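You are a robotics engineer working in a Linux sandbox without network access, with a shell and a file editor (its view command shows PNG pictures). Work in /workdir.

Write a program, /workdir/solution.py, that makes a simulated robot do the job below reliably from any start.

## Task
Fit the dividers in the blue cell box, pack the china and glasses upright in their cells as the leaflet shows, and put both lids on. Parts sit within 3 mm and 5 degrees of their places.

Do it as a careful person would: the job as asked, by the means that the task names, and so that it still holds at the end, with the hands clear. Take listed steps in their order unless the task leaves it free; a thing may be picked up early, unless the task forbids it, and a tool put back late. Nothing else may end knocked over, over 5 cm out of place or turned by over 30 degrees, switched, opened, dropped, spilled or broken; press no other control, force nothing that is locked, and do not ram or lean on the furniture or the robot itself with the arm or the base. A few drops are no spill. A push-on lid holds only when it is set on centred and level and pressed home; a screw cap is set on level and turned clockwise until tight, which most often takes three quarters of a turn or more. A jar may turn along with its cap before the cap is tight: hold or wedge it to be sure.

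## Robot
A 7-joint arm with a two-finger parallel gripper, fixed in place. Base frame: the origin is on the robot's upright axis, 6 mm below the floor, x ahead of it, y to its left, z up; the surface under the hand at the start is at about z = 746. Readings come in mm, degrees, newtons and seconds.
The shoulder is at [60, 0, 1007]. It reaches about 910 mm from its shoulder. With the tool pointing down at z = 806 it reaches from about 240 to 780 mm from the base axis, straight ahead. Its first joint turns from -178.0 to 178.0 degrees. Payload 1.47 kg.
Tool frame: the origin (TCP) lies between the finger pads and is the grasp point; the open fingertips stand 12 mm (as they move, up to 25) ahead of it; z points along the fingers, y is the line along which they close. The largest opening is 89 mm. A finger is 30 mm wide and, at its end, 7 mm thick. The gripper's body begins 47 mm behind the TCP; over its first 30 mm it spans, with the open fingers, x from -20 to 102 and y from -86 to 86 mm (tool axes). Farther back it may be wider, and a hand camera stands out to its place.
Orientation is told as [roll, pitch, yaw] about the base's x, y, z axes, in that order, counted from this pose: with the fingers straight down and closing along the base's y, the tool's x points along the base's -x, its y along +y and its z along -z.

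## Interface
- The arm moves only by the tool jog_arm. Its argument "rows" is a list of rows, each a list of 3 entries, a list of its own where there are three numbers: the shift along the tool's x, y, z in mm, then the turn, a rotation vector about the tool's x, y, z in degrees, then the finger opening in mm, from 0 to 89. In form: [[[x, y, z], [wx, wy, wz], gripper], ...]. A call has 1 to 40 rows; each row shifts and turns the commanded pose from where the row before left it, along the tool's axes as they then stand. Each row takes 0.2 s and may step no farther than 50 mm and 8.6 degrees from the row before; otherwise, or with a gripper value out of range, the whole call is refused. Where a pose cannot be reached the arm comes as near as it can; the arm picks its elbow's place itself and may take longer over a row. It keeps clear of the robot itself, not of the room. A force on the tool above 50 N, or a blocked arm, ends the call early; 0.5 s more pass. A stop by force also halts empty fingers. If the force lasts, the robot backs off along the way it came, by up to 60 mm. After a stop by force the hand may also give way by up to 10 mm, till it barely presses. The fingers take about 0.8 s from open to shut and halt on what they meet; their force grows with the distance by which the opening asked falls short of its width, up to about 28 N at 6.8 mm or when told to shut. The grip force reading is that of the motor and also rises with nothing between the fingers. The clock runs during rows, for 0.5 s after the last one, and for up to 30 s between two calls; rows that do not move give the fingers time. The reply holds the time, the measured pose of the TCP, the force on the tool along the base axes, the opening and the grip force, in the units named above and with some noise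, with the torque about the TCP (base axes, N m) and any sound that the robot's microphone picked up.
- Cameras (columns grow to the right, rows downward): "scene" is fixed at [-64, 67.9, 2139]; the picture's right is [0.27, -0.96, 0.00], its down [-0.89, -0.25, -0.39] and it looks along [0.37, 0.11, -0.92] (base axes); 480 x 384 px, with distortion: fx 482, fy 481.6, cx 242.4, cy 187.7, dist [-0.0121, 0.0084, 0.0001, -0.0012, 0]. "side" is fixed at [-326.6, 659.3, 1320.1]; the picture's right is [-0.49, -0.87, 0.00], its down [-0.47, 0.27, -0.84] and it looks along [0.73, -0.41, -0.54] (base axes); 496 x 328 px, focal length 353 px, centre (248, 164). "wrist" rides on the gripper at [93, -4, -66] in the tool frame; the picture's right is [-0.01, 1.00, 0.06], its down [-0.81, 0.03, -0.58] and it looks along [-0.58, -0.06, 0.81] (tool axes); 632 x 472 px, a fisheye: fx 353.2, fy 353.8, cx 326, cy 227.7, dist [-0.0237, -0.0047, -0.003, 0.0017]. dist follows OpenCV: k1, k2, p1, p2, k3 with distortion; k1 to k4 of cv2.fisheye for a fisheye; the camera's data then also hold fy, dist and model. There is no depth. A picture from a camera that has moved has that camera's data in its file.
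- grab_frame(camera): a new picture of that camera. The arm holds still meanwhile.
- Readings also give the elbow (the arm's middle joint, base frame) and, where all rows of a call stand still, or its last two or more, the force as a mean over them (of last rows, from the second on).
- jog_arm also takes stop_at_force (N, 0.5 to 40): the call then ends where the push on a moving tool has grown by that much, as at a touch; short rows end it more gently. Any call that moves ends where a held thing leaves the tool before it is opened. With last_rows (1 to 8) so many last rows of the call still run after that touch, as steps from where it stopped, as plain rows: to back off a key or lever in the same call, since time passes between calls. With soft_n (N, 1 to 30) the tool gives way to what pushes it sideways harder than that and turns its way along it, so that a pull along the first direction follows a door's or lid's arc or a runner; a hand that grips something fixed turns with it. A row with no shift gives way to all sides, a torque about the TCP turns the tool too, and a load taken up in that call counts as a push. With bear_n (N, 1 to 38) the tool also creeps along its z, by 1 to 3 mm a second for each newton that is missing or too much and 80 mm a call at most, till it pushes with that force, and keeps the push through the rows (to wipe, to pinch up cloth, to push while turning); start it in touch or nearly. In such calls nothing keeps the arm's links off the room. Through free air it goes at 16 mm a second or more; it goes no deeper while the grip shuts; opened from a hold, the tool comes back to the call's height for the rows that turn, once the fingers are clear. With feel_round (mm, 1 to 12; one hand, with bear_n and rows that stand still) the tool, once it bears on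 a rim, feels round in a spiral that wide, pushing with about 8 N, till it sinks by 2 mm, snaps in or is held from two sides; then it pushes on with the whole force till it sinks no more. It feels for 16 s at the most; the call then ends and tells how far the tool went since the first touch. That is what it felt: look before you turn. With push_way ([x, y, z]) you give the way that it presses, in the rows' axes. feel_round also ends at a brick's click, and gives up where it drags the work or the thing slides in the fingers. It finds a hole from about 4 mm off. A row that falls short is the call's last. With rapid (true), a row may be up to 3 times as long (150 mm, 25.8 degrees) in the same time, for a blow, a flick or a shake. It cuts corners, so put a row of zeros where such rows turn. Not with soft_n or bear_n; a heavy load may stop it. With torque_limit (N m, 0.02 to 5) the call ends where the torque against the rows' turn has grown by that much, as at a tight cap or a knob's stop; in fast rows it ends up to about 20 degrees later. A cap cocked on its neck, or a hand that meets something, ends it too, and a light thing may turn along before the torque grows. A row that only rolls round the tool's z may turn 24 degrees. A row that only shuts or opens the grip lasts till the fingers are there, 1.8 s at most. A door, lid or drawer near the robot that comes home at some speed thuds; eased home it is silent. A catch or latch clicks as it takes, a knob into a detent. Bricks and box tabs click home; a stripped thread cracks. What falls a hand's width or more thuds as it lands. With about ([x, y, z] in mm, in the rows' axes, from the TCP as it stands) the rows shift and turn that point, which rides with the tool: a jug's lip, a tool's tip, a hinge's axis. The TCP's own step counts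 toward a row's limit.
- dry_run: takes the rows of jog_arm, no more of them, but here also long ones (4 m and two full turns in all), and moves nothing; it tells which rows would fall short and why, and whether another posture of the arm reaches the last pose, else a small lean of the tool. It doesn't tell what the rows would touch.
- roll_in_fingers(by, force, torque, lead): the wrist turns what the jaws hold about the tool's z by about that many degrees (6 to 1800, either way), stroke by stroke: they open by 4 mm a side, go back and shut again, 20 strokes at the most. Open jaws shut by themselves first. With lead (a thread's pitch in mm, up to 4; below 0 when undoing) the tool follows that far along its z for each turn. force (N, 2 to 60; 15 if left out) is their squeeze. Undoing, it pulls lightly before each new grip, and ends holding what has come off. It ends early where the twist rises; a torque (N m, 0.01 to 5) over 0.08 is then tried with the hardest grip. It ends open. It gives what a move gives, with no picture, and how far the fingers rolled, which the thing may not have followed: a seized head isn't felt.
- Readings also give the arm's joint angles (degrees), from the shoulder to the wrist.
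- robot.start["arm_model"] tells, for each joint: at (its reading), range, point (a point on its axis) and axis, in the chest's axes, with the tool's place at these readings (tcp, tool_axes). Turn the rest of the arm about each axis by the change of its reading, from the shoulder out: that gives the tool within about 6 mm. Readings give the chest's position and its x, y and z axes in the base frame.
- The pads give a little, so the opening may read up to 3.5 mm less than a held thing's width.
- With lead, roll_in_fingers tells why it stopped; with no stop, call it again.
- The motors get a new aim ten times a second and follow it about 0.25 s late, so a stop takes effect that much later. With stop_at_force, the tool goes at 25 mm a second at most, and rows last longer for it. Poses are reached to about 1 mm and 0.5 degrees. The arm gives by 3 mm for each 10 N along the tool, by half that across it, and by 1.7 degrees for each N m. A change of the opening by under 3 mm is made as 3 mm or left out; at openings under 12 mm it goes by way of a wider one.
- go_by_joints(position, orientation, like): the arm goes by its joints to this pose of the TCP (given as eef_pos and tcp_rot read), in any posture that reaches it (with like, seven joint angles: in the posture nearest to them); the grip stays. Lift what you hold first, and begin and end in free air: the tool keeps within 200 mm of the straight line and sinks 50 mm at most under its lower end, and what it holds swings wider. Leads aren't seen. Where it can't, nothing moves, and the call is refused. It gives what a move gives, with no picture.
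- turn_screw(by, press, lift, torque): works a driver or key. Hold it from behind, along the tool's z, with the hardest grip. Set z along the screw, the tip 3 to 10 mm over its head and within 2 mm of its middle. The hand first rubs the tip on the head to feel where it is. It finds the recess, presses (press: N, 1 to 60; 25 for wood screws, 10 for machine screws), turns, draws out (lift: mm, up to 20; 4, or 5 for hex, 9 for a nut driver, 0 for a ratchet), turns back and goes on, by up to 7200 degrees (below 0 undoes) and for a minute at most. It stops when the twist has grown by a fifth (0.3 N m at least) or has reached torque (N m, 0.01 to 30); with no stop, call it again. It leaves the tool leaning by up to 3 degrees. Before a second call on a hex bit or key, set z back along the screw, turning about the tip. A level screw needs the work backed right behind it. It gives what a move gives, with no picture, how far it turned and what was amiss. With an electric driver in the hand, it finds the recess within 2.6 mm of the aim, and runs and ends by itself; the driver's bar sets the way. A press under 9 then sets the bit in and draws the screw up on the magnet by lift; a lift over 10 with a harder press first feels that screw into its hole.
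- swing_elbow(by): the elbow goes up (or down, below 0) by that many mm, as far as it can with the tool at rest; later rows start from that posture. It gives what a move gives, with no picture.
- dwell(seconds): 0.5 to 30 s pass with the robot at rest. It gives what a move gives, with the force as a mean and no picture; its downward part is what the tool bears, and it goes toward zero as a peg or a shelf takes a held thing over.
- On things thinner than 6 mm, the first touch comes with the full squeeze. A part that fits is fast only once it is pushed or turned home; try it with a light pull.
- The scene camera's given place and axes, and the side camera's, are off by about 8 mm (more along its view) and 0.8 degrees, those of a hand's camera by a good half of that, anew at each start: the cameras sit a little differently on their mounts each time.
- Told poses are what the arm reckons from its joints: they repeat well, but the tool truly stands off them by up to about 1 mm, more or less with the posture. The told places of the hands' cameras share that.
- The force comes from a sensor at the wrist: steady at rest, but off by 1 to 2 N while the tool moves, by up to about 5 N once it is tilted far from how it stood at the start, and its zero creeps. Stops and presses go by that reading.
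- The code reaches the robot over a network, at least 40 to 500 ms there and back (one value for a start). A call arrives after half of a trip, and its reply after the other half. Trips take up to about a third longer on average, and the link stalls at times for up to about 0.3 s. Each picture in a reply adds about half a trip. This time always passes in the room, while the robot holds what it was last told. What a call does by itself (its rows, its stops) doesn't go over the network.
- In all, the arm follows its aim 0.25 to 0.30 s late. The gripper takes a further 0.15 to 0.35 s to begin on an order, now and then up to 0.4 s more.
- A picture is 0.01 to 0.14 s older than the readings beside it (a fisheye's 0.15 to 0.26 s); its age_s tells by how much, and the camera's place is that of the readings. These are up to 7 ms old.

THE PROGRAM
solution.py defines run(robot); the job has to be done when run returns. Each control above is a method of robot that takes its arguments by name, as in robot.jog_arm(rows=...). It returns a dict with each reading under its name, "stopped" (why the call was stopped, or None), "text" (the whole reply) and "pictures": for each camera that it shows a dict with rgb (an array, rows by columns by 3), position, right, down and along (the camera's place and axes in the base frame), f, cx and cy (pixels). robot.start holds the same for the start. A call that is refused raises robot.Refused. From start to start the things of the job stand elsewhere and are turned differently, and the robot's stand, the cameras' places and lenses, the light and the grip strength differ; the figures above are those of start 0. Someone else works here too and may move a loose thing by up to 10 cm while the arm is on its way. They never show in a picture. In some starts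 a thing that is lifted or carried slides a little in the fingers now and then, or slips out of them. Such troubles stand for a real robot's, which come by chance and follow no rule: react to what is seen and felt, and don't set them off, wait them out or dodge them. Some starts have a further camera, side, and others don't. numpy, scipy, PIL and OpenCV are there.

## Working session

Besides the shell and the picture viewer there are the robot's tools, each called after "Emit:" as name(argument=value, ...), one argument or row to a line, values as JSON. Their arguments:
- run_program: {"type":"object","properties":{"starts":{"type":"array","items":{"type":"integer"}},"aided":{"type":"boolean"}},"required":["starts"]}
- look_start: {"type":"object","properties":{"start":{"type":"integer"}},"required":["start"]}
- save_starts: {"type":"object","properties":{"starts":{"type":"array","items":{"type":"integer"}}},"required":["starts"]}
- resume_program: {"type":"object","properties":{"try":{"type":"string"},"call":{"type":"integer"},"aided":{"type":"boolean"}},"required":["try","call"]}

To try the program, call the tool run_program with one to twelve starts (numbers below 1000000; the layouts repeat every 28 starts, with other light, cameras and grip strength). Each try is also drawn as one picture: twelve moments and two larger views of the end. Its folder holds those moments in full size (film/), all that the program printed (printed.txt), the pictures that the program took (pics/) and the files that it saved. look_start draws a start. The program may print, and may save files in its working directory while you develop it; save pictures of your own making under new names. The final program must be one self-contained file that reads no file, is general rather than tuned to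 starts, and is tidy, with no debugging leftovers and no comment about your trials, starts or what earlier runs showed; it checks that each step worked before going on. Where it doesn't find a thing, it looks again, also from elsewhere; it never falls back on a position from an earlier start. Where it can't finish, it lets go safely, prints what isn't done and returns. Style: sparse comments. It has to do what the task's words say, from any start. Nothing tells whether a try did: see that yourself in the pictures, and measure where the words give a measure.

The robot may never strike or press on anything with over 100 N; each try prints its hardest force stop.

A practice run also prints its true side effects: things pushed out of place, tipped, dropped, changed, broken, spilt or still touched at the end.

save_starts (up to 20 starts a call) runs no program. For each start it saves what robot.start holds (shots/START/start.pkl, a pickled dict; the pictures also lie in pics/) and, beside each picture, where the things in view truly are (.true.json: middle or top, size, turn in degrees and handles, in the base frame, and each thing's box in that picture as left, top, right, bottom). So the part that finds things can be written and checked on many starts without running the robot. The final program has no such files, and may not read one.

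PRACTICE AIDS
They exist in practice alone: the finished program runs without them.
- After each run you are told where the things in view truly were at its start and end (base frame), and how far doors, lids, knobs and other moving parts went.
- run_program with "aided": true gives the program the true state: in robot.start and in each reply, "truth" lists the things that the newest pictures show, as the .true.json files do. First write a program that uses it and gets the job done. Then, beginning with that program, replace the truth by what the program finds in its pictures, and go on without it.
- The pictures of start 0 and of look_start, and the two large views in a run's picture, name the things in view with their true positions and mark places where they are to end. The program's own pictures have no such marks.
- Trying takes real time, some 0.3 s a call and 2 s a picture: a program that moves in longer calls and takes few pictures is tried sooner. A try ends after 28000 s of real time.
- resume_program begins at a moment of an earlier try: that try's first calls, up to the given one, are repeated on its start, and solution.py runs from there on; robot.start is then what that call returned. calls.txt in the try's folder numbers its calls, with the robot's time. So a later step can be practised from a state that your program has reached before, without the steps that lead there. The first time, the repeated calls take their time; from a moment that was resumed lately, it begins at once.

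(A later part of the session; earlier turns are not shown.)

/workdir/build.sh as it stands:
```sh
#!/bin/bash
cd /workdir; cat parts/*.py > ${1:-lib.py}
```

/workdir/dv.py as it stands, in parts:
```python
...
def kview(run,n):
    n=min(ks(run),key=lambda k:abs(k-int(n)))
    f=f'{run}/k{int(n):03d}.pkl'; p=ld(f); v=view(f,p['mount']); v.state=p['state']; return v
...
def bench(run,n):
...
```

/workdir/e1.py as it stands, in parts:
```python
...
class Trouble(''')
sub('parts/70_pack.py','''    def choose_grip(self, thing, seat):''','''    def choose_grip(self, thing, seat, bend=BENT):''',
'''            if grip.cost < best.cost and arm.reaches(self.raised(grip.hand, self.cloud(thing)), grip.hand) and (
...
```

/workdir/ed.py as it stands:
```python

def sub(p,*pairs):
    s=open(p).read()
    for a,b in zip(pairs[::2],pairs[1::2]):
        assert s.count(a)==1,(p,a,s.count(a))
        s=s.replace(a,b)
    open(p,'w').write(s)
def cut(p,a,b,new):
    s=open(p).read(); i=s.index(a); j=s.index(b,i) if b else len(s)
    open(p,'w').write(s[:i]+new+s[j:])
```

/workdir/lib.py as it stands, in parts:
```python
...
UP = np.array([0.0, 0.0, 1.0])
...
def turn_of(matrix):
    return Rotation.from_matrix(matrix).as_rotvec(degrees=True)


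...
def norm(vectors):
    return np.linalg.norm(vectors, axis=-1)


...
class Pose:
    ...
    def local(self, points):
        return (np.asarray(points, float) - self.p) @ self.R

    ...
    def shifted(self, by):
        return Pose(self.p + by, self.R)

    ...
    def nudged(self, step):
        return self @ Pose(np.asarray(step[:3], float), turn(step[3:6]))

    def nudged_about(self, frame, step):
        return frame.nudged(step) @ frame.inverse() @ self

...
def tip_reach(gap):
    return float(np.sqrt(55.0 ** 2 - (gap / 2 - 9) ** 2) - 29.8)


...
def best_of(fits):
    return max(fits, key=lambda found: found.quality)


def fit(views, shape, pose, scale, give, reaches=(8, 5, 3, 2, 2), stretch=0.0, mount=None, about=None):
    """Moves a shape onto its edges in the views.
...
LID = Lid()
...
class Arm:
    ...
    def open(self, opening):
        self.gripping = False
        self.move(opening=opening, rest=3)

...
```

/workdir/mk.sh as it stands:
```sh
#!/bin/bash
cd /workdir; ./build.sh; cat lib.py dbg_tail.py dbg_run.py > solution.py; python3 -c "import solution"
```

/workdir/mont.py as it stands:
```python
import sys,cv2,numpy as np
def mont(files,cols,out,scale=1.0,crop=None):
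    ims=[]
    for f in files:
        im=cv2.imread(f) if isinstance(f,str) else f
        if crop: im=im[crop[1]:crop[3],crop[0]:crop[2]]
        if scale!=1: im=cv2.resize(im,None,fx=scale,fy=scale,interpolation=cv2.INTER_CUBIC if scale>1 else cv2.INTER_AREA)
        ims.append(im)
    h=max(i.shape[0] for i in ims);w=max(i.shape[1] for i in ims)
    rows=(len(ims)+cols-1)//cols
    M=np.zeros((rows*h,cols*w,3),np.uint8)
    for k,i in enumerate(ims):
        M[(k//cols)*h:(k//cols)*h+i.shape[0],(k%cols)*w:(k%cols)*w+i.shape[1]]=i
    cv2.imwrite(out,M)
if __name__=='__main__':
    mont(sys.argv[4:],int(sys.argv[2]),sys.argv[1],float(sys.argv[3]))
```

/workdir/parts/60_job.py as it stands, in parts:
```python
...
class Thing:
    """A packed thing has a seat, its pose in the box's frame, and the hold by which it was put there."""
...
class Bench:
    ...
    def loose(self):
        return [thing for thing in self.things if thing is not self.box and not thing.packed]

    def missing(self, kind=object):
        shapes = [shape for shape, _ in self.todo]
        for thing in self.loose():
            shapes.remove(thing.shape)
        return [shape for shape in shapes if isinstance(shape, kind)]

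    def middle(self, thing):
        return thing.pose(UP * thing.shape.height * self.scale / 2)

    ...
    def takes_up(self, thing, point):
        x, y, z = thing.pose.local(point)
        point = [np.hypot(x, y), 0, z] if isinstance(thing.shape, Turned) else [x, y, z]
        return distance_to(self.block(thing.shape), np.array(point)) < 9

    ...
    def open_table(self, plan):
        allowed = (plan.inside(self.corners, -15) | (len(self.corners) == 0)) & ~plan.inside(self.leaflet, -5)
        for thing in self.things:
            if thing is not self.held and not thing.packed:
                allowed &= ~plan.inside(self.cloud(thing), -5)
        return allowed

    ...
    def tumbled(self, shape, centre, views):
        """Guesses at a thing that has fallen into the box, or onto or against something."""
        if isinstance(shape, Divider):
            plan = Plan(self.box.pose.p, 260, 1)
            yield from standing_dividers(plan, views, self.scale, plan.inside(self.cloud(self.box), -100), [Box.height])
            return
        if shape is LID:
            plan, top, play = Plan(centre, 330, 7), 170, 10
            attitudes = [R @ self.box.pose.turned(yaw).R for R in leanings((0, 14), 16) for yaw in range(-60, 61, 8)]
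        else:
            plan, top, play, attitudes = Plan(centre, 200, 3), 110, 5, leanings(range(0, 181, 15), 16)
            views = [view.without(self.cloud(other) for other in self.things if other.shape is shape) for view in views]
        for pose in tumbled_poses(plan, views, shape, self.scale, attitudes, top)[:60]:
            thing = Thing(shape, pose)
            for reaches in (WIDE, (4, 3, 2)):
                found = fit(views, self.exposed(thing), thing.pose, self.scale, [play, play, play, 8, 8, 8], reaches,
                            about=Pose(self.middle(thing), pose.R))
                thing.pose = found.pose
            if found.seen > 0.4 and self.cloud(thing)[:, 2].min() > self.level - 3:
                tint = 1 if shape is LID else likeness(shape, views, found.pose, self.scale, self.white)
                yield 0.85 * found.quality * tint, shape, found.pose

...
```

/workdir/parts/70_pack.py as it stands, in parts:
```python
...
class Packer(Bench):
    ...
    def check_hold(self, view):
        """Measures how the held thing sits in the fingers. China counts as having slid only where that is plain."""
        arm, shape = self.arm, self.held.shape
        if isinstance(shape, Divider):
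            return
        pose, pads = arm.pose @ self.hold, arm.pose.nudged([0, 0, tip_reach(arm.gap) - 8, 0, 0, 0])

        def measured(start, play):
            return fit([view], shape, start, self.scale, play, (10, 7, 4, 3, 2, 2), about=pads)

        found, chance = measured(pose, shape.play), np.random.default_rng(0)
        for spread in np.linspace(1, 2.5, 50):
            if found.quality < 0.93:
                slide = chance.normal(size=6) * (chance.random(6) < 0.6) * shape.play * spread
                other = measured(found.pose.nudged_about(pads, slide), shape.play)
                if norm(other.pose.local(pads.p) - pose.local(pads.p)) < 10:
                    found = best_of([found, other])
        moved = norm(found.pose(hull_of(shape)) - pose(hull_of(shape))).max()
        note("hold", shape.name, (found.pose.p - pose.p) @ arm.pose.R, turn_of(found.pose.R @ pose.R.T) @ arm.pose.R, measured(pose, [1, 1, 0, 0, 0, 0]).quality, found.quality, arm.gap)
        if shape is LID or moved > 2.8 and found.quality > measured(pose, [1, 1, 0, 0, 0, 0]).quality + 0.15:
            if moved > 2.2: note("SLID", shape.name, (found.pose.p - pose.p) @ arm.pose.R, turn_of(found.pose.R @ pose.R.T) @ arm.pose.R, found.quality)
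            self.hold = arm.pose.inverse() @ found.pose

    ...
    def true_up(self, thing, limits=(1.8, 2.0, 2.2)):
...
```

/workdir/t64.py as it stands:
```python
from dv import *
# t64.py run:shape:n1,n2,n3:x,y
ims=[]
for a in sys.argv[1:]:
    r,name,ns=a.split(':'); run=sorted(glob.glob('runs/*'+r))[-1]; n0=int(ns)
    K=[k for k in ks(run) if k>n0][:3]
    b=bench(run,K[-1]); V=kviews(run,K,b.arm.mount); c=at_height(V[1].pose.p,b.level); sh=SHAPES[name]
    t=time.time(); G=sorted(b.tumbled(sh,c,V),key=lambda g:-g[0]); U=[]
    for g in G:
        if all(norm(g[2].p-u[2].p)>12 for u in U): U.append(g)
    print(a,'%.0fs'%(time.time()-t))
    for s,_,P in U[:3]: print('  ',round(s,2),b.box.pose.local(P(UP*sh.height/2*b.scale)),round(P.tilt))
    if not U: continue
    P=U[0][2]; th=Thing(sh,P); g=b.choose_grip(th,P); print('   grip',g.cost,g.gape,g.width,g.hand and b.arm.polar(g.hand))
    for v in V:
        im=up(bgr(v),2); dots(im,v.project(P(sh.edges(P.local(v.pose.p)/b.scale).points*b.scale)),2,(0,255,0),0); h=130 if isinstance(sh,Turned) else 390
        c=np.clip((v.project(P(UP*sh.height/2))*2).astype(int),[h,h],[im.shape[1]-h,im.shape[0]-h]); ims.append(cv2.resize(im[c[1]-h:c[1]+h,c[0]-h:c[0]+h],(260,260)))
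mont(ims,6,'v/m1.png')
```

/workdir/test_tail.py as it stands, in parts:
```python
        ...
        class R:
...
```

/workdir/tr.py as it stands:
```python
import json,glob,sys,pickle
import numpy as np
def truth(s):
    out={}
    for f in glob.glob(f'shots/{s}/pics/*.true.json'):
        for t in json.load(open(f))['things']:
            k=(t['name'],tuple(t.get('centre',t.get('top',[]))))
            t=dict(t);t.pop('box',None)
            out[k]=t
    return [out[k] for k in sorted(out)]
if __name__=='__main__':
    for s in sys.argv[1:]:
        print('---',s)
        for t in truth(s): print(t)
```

View /workdir/v/m1.png

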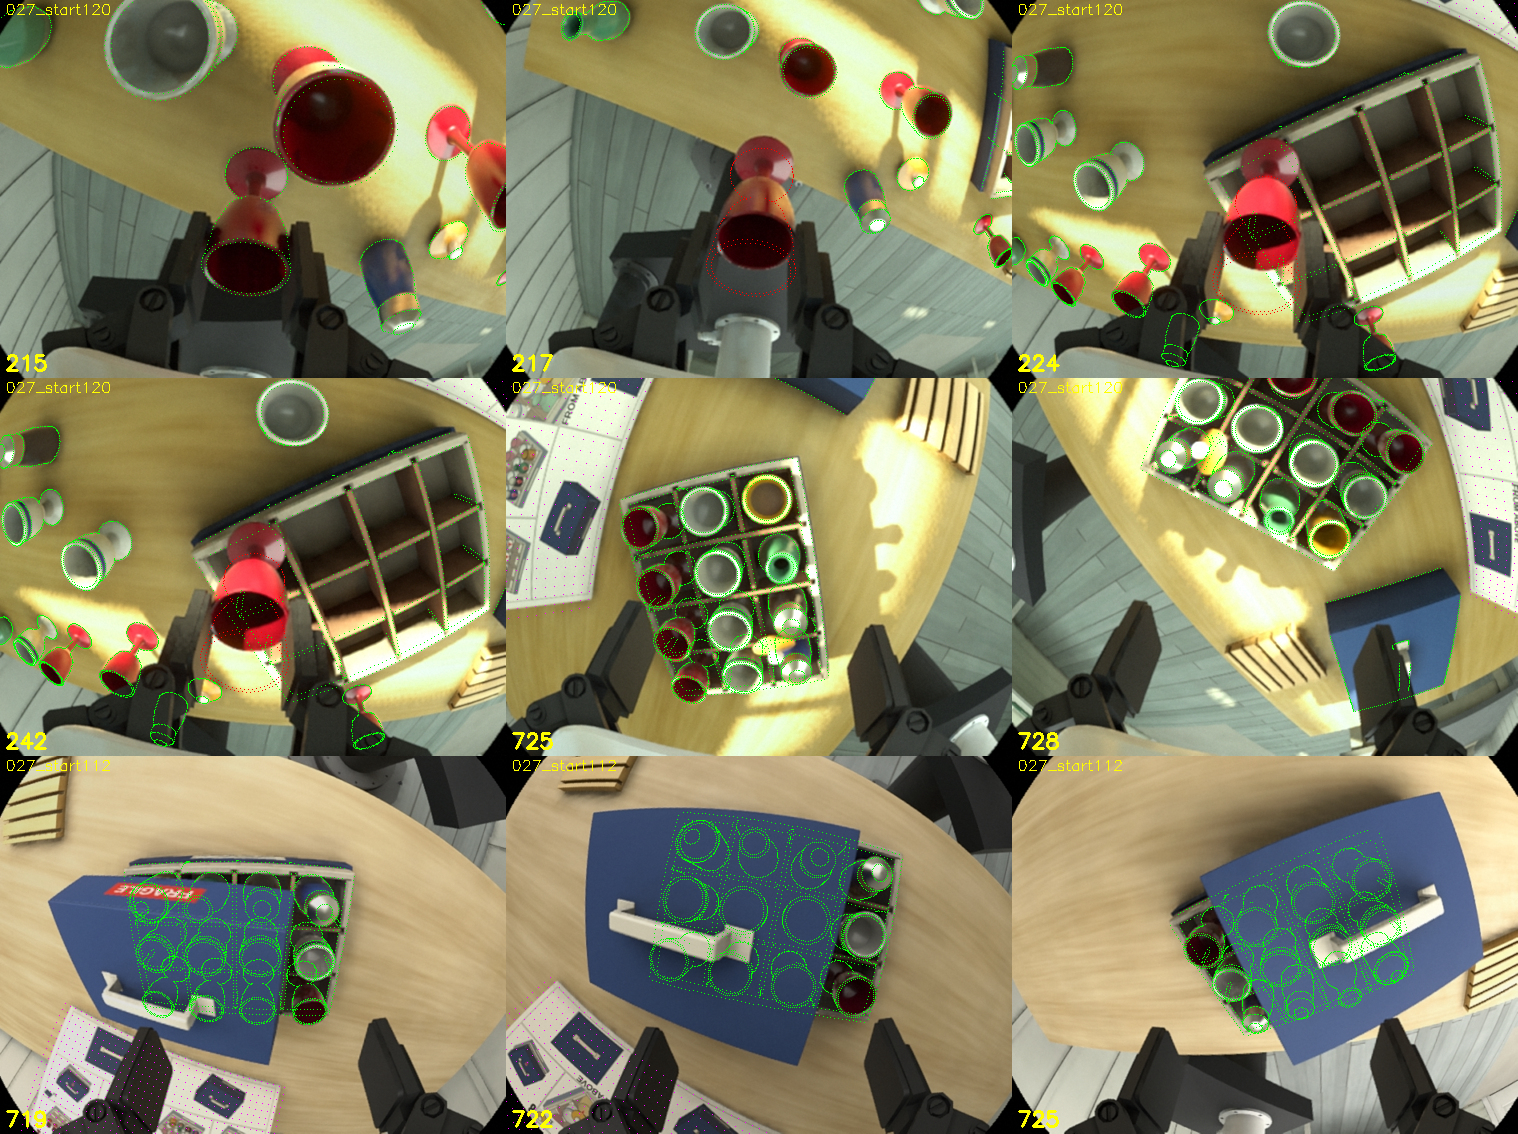

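```bash
cd /workdir && cat > t67.py <<'E'
from dv import *
run='runs/027_start120'
b=bench(run,217); v=kview(run,217); arm=b.arm
b0=bench(run,217)
pose=arm.pose@b.hold; pads=arm.pose.nudged([0,0,tip_reach(arm.gap)-8,0,0,0]); shape=b.held.shape
print(b.hold.p)
rng=np.random.default_rng(1); F=[]
for i in range(200):
    sl=rng.normal(size=6)*[8,0,6,2,5,0]
    F.append(fit([v],shape,pose.nudged_about(pads,sl),b.scale,shape.play,(10,7,4,3,2,2),about=pads))
for f in sorted(F,key=lambda f:-f.quality)[:60:6]:
    print(round(f.quality,2), pads.local(f.pose(pose.local(pads.p))), turn_of(f.pose.R@pose.R.T)@arm.pose.R)
E
python3 t67.py; grep -h SLID runs/0[12]*/log.txt | cut -c1-120 | awk '{$1="";print}' | sort | head -120
```

```text
[-0.06  0.33 79.76]
0.72 [ 1.75  0.31 14.63] [-0.18 -0.42  0.01]
0.66 [ 1.74 -0.14 14.68] [-0.61 -0.45 -0.02]
0.57 [ 1.81  0.   12.83] [-0.52  0.33  0.02]
0.44 [ 5.64 -0.08  9.2 ] [-0.6  -2.16  0.04]
0.41 [-10.61   0.08  -6.42] [-0.14 -5.47 -0.05]
0.35 [-12.54  -0.03  -4.41] [-0.16 -4.65  0.03]
0.32 [ 2.37 -0.14 -3.03] [-2.53  7.38 -0.03]
0.31 [ -8.38   0.38 -17.51] [ 0.46 -1.38 -0.02]
0.3 [ -3.4   -0.06 -13.47] [ 5.97 -4.51  0.06]
0.29 [-5.39  0.3   6.89] [-1.    9.86 -0.21]
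 SLID
 SLID
 SLID
 SLID
 SLID
 SLID
 SLID
 SLID
 SLID
 SLID box lid [-0.1 -0.1 6.1] [0.1 0.1 -0.1] 0.97
 SLID box lid [-0.2 -0.6 5.0] [0.3 -0.1 -0.0] 0.98
 SLID box lid [-0.2 -5.0 0.7] [3.1 0.0 2.2] 0.97
 SLID box lid [-0.3 -5.1 -0.9] [2.8 -0.1 2.2] 0.96
 SLID box lid [-0.4 -5.6 0.7] [2.6 0.0 1.9] 0.98
 SLID box lid [-0.5 4.1 0.3] [-2.1 -0.1 -2.0] 0.97
 SLID box lid [-0.6 1.3 -10.0] [2.8 0.3 -9.0] 0.58
 SLID box lid [-0.6 6.7 0.9] [-3.5 0.1 -3.1] 0.97
 SLID box lid [-0.7 -5.1 0.5] [2.8 -0.1 2.1] 0.98
 SLID box lid [-0.8 0.2 -0.5] [-0.2 -0.9 -0.1] 0.64
 SLID box lid [-1.2 0.1 -1.0] [-0.0 -0.7 -0.1] 0.64
 SLID box lid [-1.3 0.1 -0.5] [-0.1 -1.7 0.0] 0.66
 SLID box lid [-1.3 0.7 -0.9] [-0.4 -1.7 -0.1] 0.66
 SLID box lid [-1.5 2.9 -0.1] [2.8 -2.3 -5.9] 0.94
 SLID box lid [-1.6 -0.4 -0.9] [0.2 -1.8 -0.0] 0.67
 SLID box lid [-1.6 16.8 3.1] [-9.2 0.2 -7.3] 0.97
 SLID box lid [-14.8 -0.6 -2.5] [-0.2 -7.4 -0.1] 0.65
 SLID box lid [-2.6 -2.0 -2.0] [0.1 -6.0 1.7] 0.12 0.60
 SLID box lid [-3.3 -0.4 -2.9] [0.2 -5.1 0.1] 0.67
 SLID box lid [-3.9 -0.0 0.1] [-0.2 0.0 -0.0] 0.75
 SLID box lid [-7.6 1.3 -3.5] [-0.2 -9.9 0.1] 0.63
 SLID box lid [0.1 -1.7 -1.8] [0.0 -1.5 0.5] 0.47 0.60
 SLID box lid [0.1 -5.3 1.0] [3.3 -0.2 2.3] 0.98
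 SLID box lid [0.1 0.2 3.3] [0.3 0.1 -0.2] 0.95
 SLID box lid [0.2 -5.8 0.0] [3.2 -0.3 2.8] 0.95
 SLID box lid [0.2 2.2 -0.5] [0.0 -0.9 -3.3] 0.49 0.58
 SLID box lid [1.0 -0.1 2.2] [-0.0 -1.0 0.5] 0.46 0.55
 SLID box lid [1.1 -2.7 11.6] [0.4 -5.6 4.1] 0.45 0.61
 SLID box lid [1.2 0.7 -6.2] [-3.5 2.6 -0.9] 0.61
 SLID egg cup [-0.2 -0.2 4.3] [-0.1 0.3 -0.0] 0.38 0.91
 SLID egg cup [-11.1 0.9 -7.2] [-0.9 -12.3 -0.2] 0.90
 SLID egg cup [-2.5 0.1 -0.7] [-0.1 -2.1 0.0] 0.81
 SLID egg cup [-2.7 0.1 -1.5] [-0.0 -1.6 0.1] 0.82
 SLID egg cup [-7.0 -0.5 -1.5] [1.6 -4.5 0.1] 0.72
 SLID egg cup [0.3 0.3 7.7] [-0.3 0.2 0.0] 0.90
 SLID egg cup [0.9 0.9 2.6] [-0.6 3.1 0.0] 0.33 0.54
 SLID egg cup [1.1 0.1 -0.9] [-0.0 0.4 0.0] 0.82 0.95
 SLID egg cup [1.6 -0.0 -7.7] [0.0 0.6 -0.0] 0.77
 SLID egg cup [1.7 -0.1 -5.9] [0.1 0.6 -0.0] 0.85
 SLID glass [-0.2 -0.0 -1.7] [-1.3 3.1 0.0] 0.69
 SLID glass [-0.2 -0.2 -0.2] [0.4 -0.3 -0.0] 0.67 0.75
 SLID glass [-0.2 -0.8 -8.6] [0.8 -7.4 -0.0] 0.49
 SLID glass [-0.4 2.7 -0.4] [-2.0 -0.7 0.0] 0.81
 SLID glass [-0.5 -0.1 -1.6] [-0.9 3.2 -0.2] 0.71
 SLID glass [-0.6 0.6 0.0] [-0.3 -0.4 0.0] 0.73 0.79
 SLID glass [-1.1 2.7 -0.4] [-2.0 1.1 -0.0] 0.72
 SLID glass [-1.2 0.2 0.3] [-0.3 -0.3 -0.0] 0.72 0.79
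 SLID glass [-17.9 0.1 -5.0] [-0.1 -9.4 -0.2] 0.42
 SLID glass [-3.8 0.1 6.5] [-1.0 -5.5 -0.1] 0.69
 SLID glass [-9.6 -0.1 -2.0] [-1.8 -0.8 -0.0] 0.69
 SLID glass [0.1 -0.2 -6.2] [0.1 0.3 -0.0] 0.49
 SLID glass [0.1 0.2 -0.8] [-0.2 -0.3 0.0] 0.79 0.88
 SLID glass [0.1 0.8 9.1] [-0.8 0.9 -0.0] 0.59
 SLID glass [0.6 -0.6 -0.5] [0.5 0.0 0.0] 0.79 0.87
 SLID glass [1.1 -3.2 -1.1] [2.7 -0.0 0.0] 0.74
 SLID glass [1.4 0.8 6.7] [-0.7 1.0 0.0] 0.47
 SLID glass [3.6 -1.3 0.5] [1.1 2.5 -0.0] 0.68
 SLID long divider [-0.5 0.3 0.7] [0.0 -0.7 -0.0] 0.80 0.92
 SLID long divider [-0.7 -0.2 0.6] [-0.0 -1.0 -0.0] 0.76 0.90
 SLID long divider [-1.0 -0.0 2.1] [-0.0 -2.2 0.0] 0.43 0.86
 SLID long divider [-4.6 -0.1 2.2] [-0.0 -4.3 0.3] 0.77 0.90
 SLID long divider [0.2 0.5 -0.4] [0.0 0.1 -0.2] 0.84 0.90
 SLID long divider [1.6 0.1 -0.9] [0.0 1.8 -0.2] 0.76 0.83
 SLID long divider [2.4 -0.2 -1.4] [0.0 3.4 0.3] 0.43 0.65
 SLID long divider [3.3 -0.0 -1.6] [0.0 2.7 -0.1] 0.60 0.75
 SLID pepper shaker [-0.5 -0.4 2.7] [0.4 -1.2 -0.0] 0.78
 SLID pepper shaker [-1.0 0.9 4.2] [-0.9 -0.6 -0.0] 0.72
 SLID pepper shaker [-4.7 0.6 5.5] [-0.5 -0.4 0.0] 0.38 0.74
 SLID pepper shaker [0.5 -1.0 1.9] [1.7 1.9 0.0] 0.82
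 SLID pepper shaker [1.6 2.2 -0.9] [-2.2 -0.5 -0.0] 0.80
 SLID pepper shaker [2.1 -0.4 -1.7] [0.7 0.3 -0.0] 0.76
 SLID pepper shaker [2.5 0.6 -1.5] [-0.4 0.5 -0.0] 0.80
 SLID pepper shaker [2.9 0.2 -2.6] [0.1 -2.1 0.0] 0.45 0.63
 SLID pot lid [-1.8 -0.2 -1.2] [0.3 -7.3 0.0] 0.54 0.71
 SLID salt shaker [-0.2 0.1 3.6] [0.3 0.2 0.0] 0.50 0.80
 SLID salt shaker [-0.2 0.1 4.8] [-0.1 -0.7 -0.0] 0.85
 SLID salt shaker [-1.6 -1.3 0.1] [0.6 -0.7 -0.0] 0.66 0.76
 SLID salt shaker [2.0 0.2 -2.0] [-0.0 -0.0 -0.0] 0.80
 SLID salt shaker [2.1 -0.4 -2.0] [0.4 -0.1 0.0] 0.75
 SLID salt shaker [2.3 -0.6 -2.4] [0.6 0.1 0.0] 0.67
 SLID short divider [-0.3 0.3 1.2] [0.0 -1.6 -0.0] 0.77 0.88
 SLID short divider [-0.3 0.9 0.5] [-0.0 -1.3 -1.3] 0.77 0.89
 SLID short divider [-0.6 0.5 1.5] [-0.0 -2.1 0.1] 0.71 0.89
 SLID short divider [-0.8 0.5 1.3] [-0.0 -1.8 0.1] 0.84 0.92
 SLID short divider [-1.4 0.1 1.0] [0.0 -1.4 0.1] 0.89 0.96
 SLID short divider [0.3 -0.6 -0.8] [0.0 1.2 -0.0] 0.83 0.89
 SLID short divider [1.8 0.1 0.8] [-0.0 -1.1 0.1] 0.82 0.91
 SLID short divider [2.2 -0.2 -0.0] [0.0 -0.0 -0.4] 0.67
 SLID short divider [2.3 0.5 0.0] [-0.0 0.0 0.2] 0.81
 SLID short divider [2.6 -0.1 -0.0] [0.0 -0.0 -0.3] 0.67
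 SLID short divider [2.8 0.2 -0.0] [-0.0 0.0 -0.0] 0.69
 SLID vase [-0.0 3.3 -1.1] [-2.8 -0.1 0.0] 0.80
 SLID vase [0.1 -5.8 -0.7] [5.0 0.9 -0.0] 0.72
 SLID vase [2.1 -0.0 -2.2] [-0.0 -0.4 -0.0] 0.84
```

```bash
cd /workdir && python3 - <<'E'
from ed import *
sub('parts/70_pack.py','''        found, chance = measured(pose, shape.play), np.random.default_rng(0)
        for spread in np.linspace(1, 2.5, 50):
            if found.quality < 0.93:
                slide = chance.normal(size=6) * (chance.random(6) < 0.6) * shape.play * spread
                other = measured(found.pose.nudged_about(pads, slide), shape.play)
                if norm(other.pose.local(pads.p) - pose.local(pads.p)) < 10:
                    found = best_of([found, other])
''','''        def bettered(found, start):
            if found.quality > 0.93:
                return found
            other = measured(start, shape.play)
            slide = other.pose(pose.local(pads.p)) - pads.p
            return best_of([found, other]) if norm((slide + 6 * UP) / [11, 11, 15]) < 1 else found

        found, chance = measured(pose, shape.play), np.random.default_rng(0)
        for sag in range(3, 19, 3):
            found = bettered(found, pose.shifted(-UP * sag))
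        for spread in np.linspace(1, 2.5, 50):
            step = chance.normal(size=6) * (chance.random(6) < 0.6) * shape.play * spread
            found = bettered(found, found.pose.nudged_about(pads, step))
''')
E
./build.sh; cat > t68.py <<'E'
from dv import *
import re
# replays check_hold on logged pictures
out=[]
lib.note=lambda *a: out.append(a)
for run in sys.argv[1:]:
  for l in open(run+'/log.txt'):
    m=re.match(r'#(\d+) hold',l)
    if not m: continue
    n=int(m.group(1)); b=bench(run,n); v=kview(run,n)
    if not b.held: continue
    out.clear(); b.check_hold(v)
    old=any(k.startswith(f'#{n} SLID') for k in open(run+'/log.txt'))
    if len(out)>1 or old or out[0][5]<0.6: print(run,n,'old' if old else '   ', 'NEW' if len(out)>1 else '   ',*[np.round(x,2) if not isinstance(x,str) else x for x in out[0][1:]],flush=True)
E
(python3 t68.py runs/027_start1{20,12} > o1.txt &  python3 t68.py runs/027_start1{14,18} > o2.txt; wait); cat o1.txt o2.txt
```

```text
runs/027_start120 217 old NEW glass [ 1.19  0.52 14.82] [-0.35 -0.38  0.  ] 0.19 0.72 33.6
runs/027_start120 220         glass [-7.17 -0.57  9.78] [ 0.52 -6.46  0.  ] 0.33 0.41 33.6
runs/027_start120 224         glass [-3.48 -0.54  1.91] [  0.47 -13.7   -0.  ] 0.33 0.48 33.6
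runs/027_start120 230         glass [ 0.9  -0.66 -5.8 ] [ 0.65 -0.3  -0.01] 0.33 0.44 33.6
runs/027_start120 236     NEW glass [-0.23 -0.73 -5.5 ] [ 0.71 -4.48  0.  ] 0.32 0.47 33.6
runs/027_start120 242 old NEW glass [-0.74 -0.6  -7.07] [ 0.67 -6.25  0.03] 0.31 0.46 33.6
runs/027_start120 248         glass [ 2.24  0.15 -3.58] [-0.16 -0.65 -0.  ] 0.47 0.51 33.2
runs/027_start120 254         glass [ 1.2   0.38 -5.98] [-0.44  0.66  0.01] 0.39 0.5 33.2
runs/027_start120 260         glass [-2.8   0.33 -0.53] [-0.39 -3.74  0.  ] 0.36 0.46 33.2
runs/027_start120 266 old NEW glass [ 0.15 -0.18 -6.22] [ 0.12  0.33 -0.02] 0.28 0.49 33.2
runs/027_start120 274         glass [-3.36 -0.22  0.32] [ 0.25 -7.03 -0.04] 0.46 0.52 33.2
runs/027_start112 298 old NEW glass [-0.63  0.74 10.43] [-0.45  0.01 -0.  ] 0.19 0.79 36.0
runs/027_start118 250 old NEW glass [ 1.08 -3.18 -1.11] [ 2.63 -0.03 -0.  ] 0.44 0.76 34.8
runs/027_start118 534 old NEW vase [-0.06  3.31 -0.99] [-2.69 -0.03 -0.  ] 0.59 0.81 23.5
```

```bash
cd /workdir && python3 t64.py "027_start112:box lid:716" "027_start120:pot lid:719"
```

```text
027_start112:box lid:716 4s
   0.64 [68.28 16.86 68.71] 16
   0.27 [65.15 16.37 54.67] 10
   0.24 [66.03  8.86 47.66] 9
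   grip 0.0 13.0 15.213576179493549 [567.    25.83 876.83 310.89 -11.26  11.52  -1.14]
027_start120:pot lid:719 7s
   0.72 [ 80.05 -52.83  56.07] 180
   0.58 [27.25 -0.79 60.7 ] 178
   0.54 [81.11 -0.56 60.8 ] 178
   grip inf 13.0 0 None
```

```bash
cd /workdir && python3 - <<'E'
from ed import *
sub('parts/60_job.py','''            thing = Thing(shape, pose)
            if score > 0.5 and shape in self.missing() and not any(
                    self.takes_up(other, self.middle(thing))
                    for other in self.things if other in self.loose() or isinstance(other.shape, Turned)):
''','''            thing, others = Thing(shape, pose), self.loose() + ([] if shape is LID else self.packed_china())
            if score > 0.5 and shape in self.missing() and not any(self.takes_up(other, self.middle(thing))
                                                                   for other in others):
''','''    def missing(self, kind=object):
''','''    def packed_china(self):
        return [thing for thing in self.things if thing.packed and isinstance(thing.shape, Turned)]

    def missing(self, kind=object):
''')
sub('parts/70_pack.py','''        for thing in self.things:
            if thing.packed and isinstance(thing.shape, Turned):
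                self.true_up(thing, (2.1, 2.2))
''','''        for thing in self.packed_china():
            self.true_up(thing, (2.1, 2.2))
''')
E
./mk.sh
```

```text
(no output)
```

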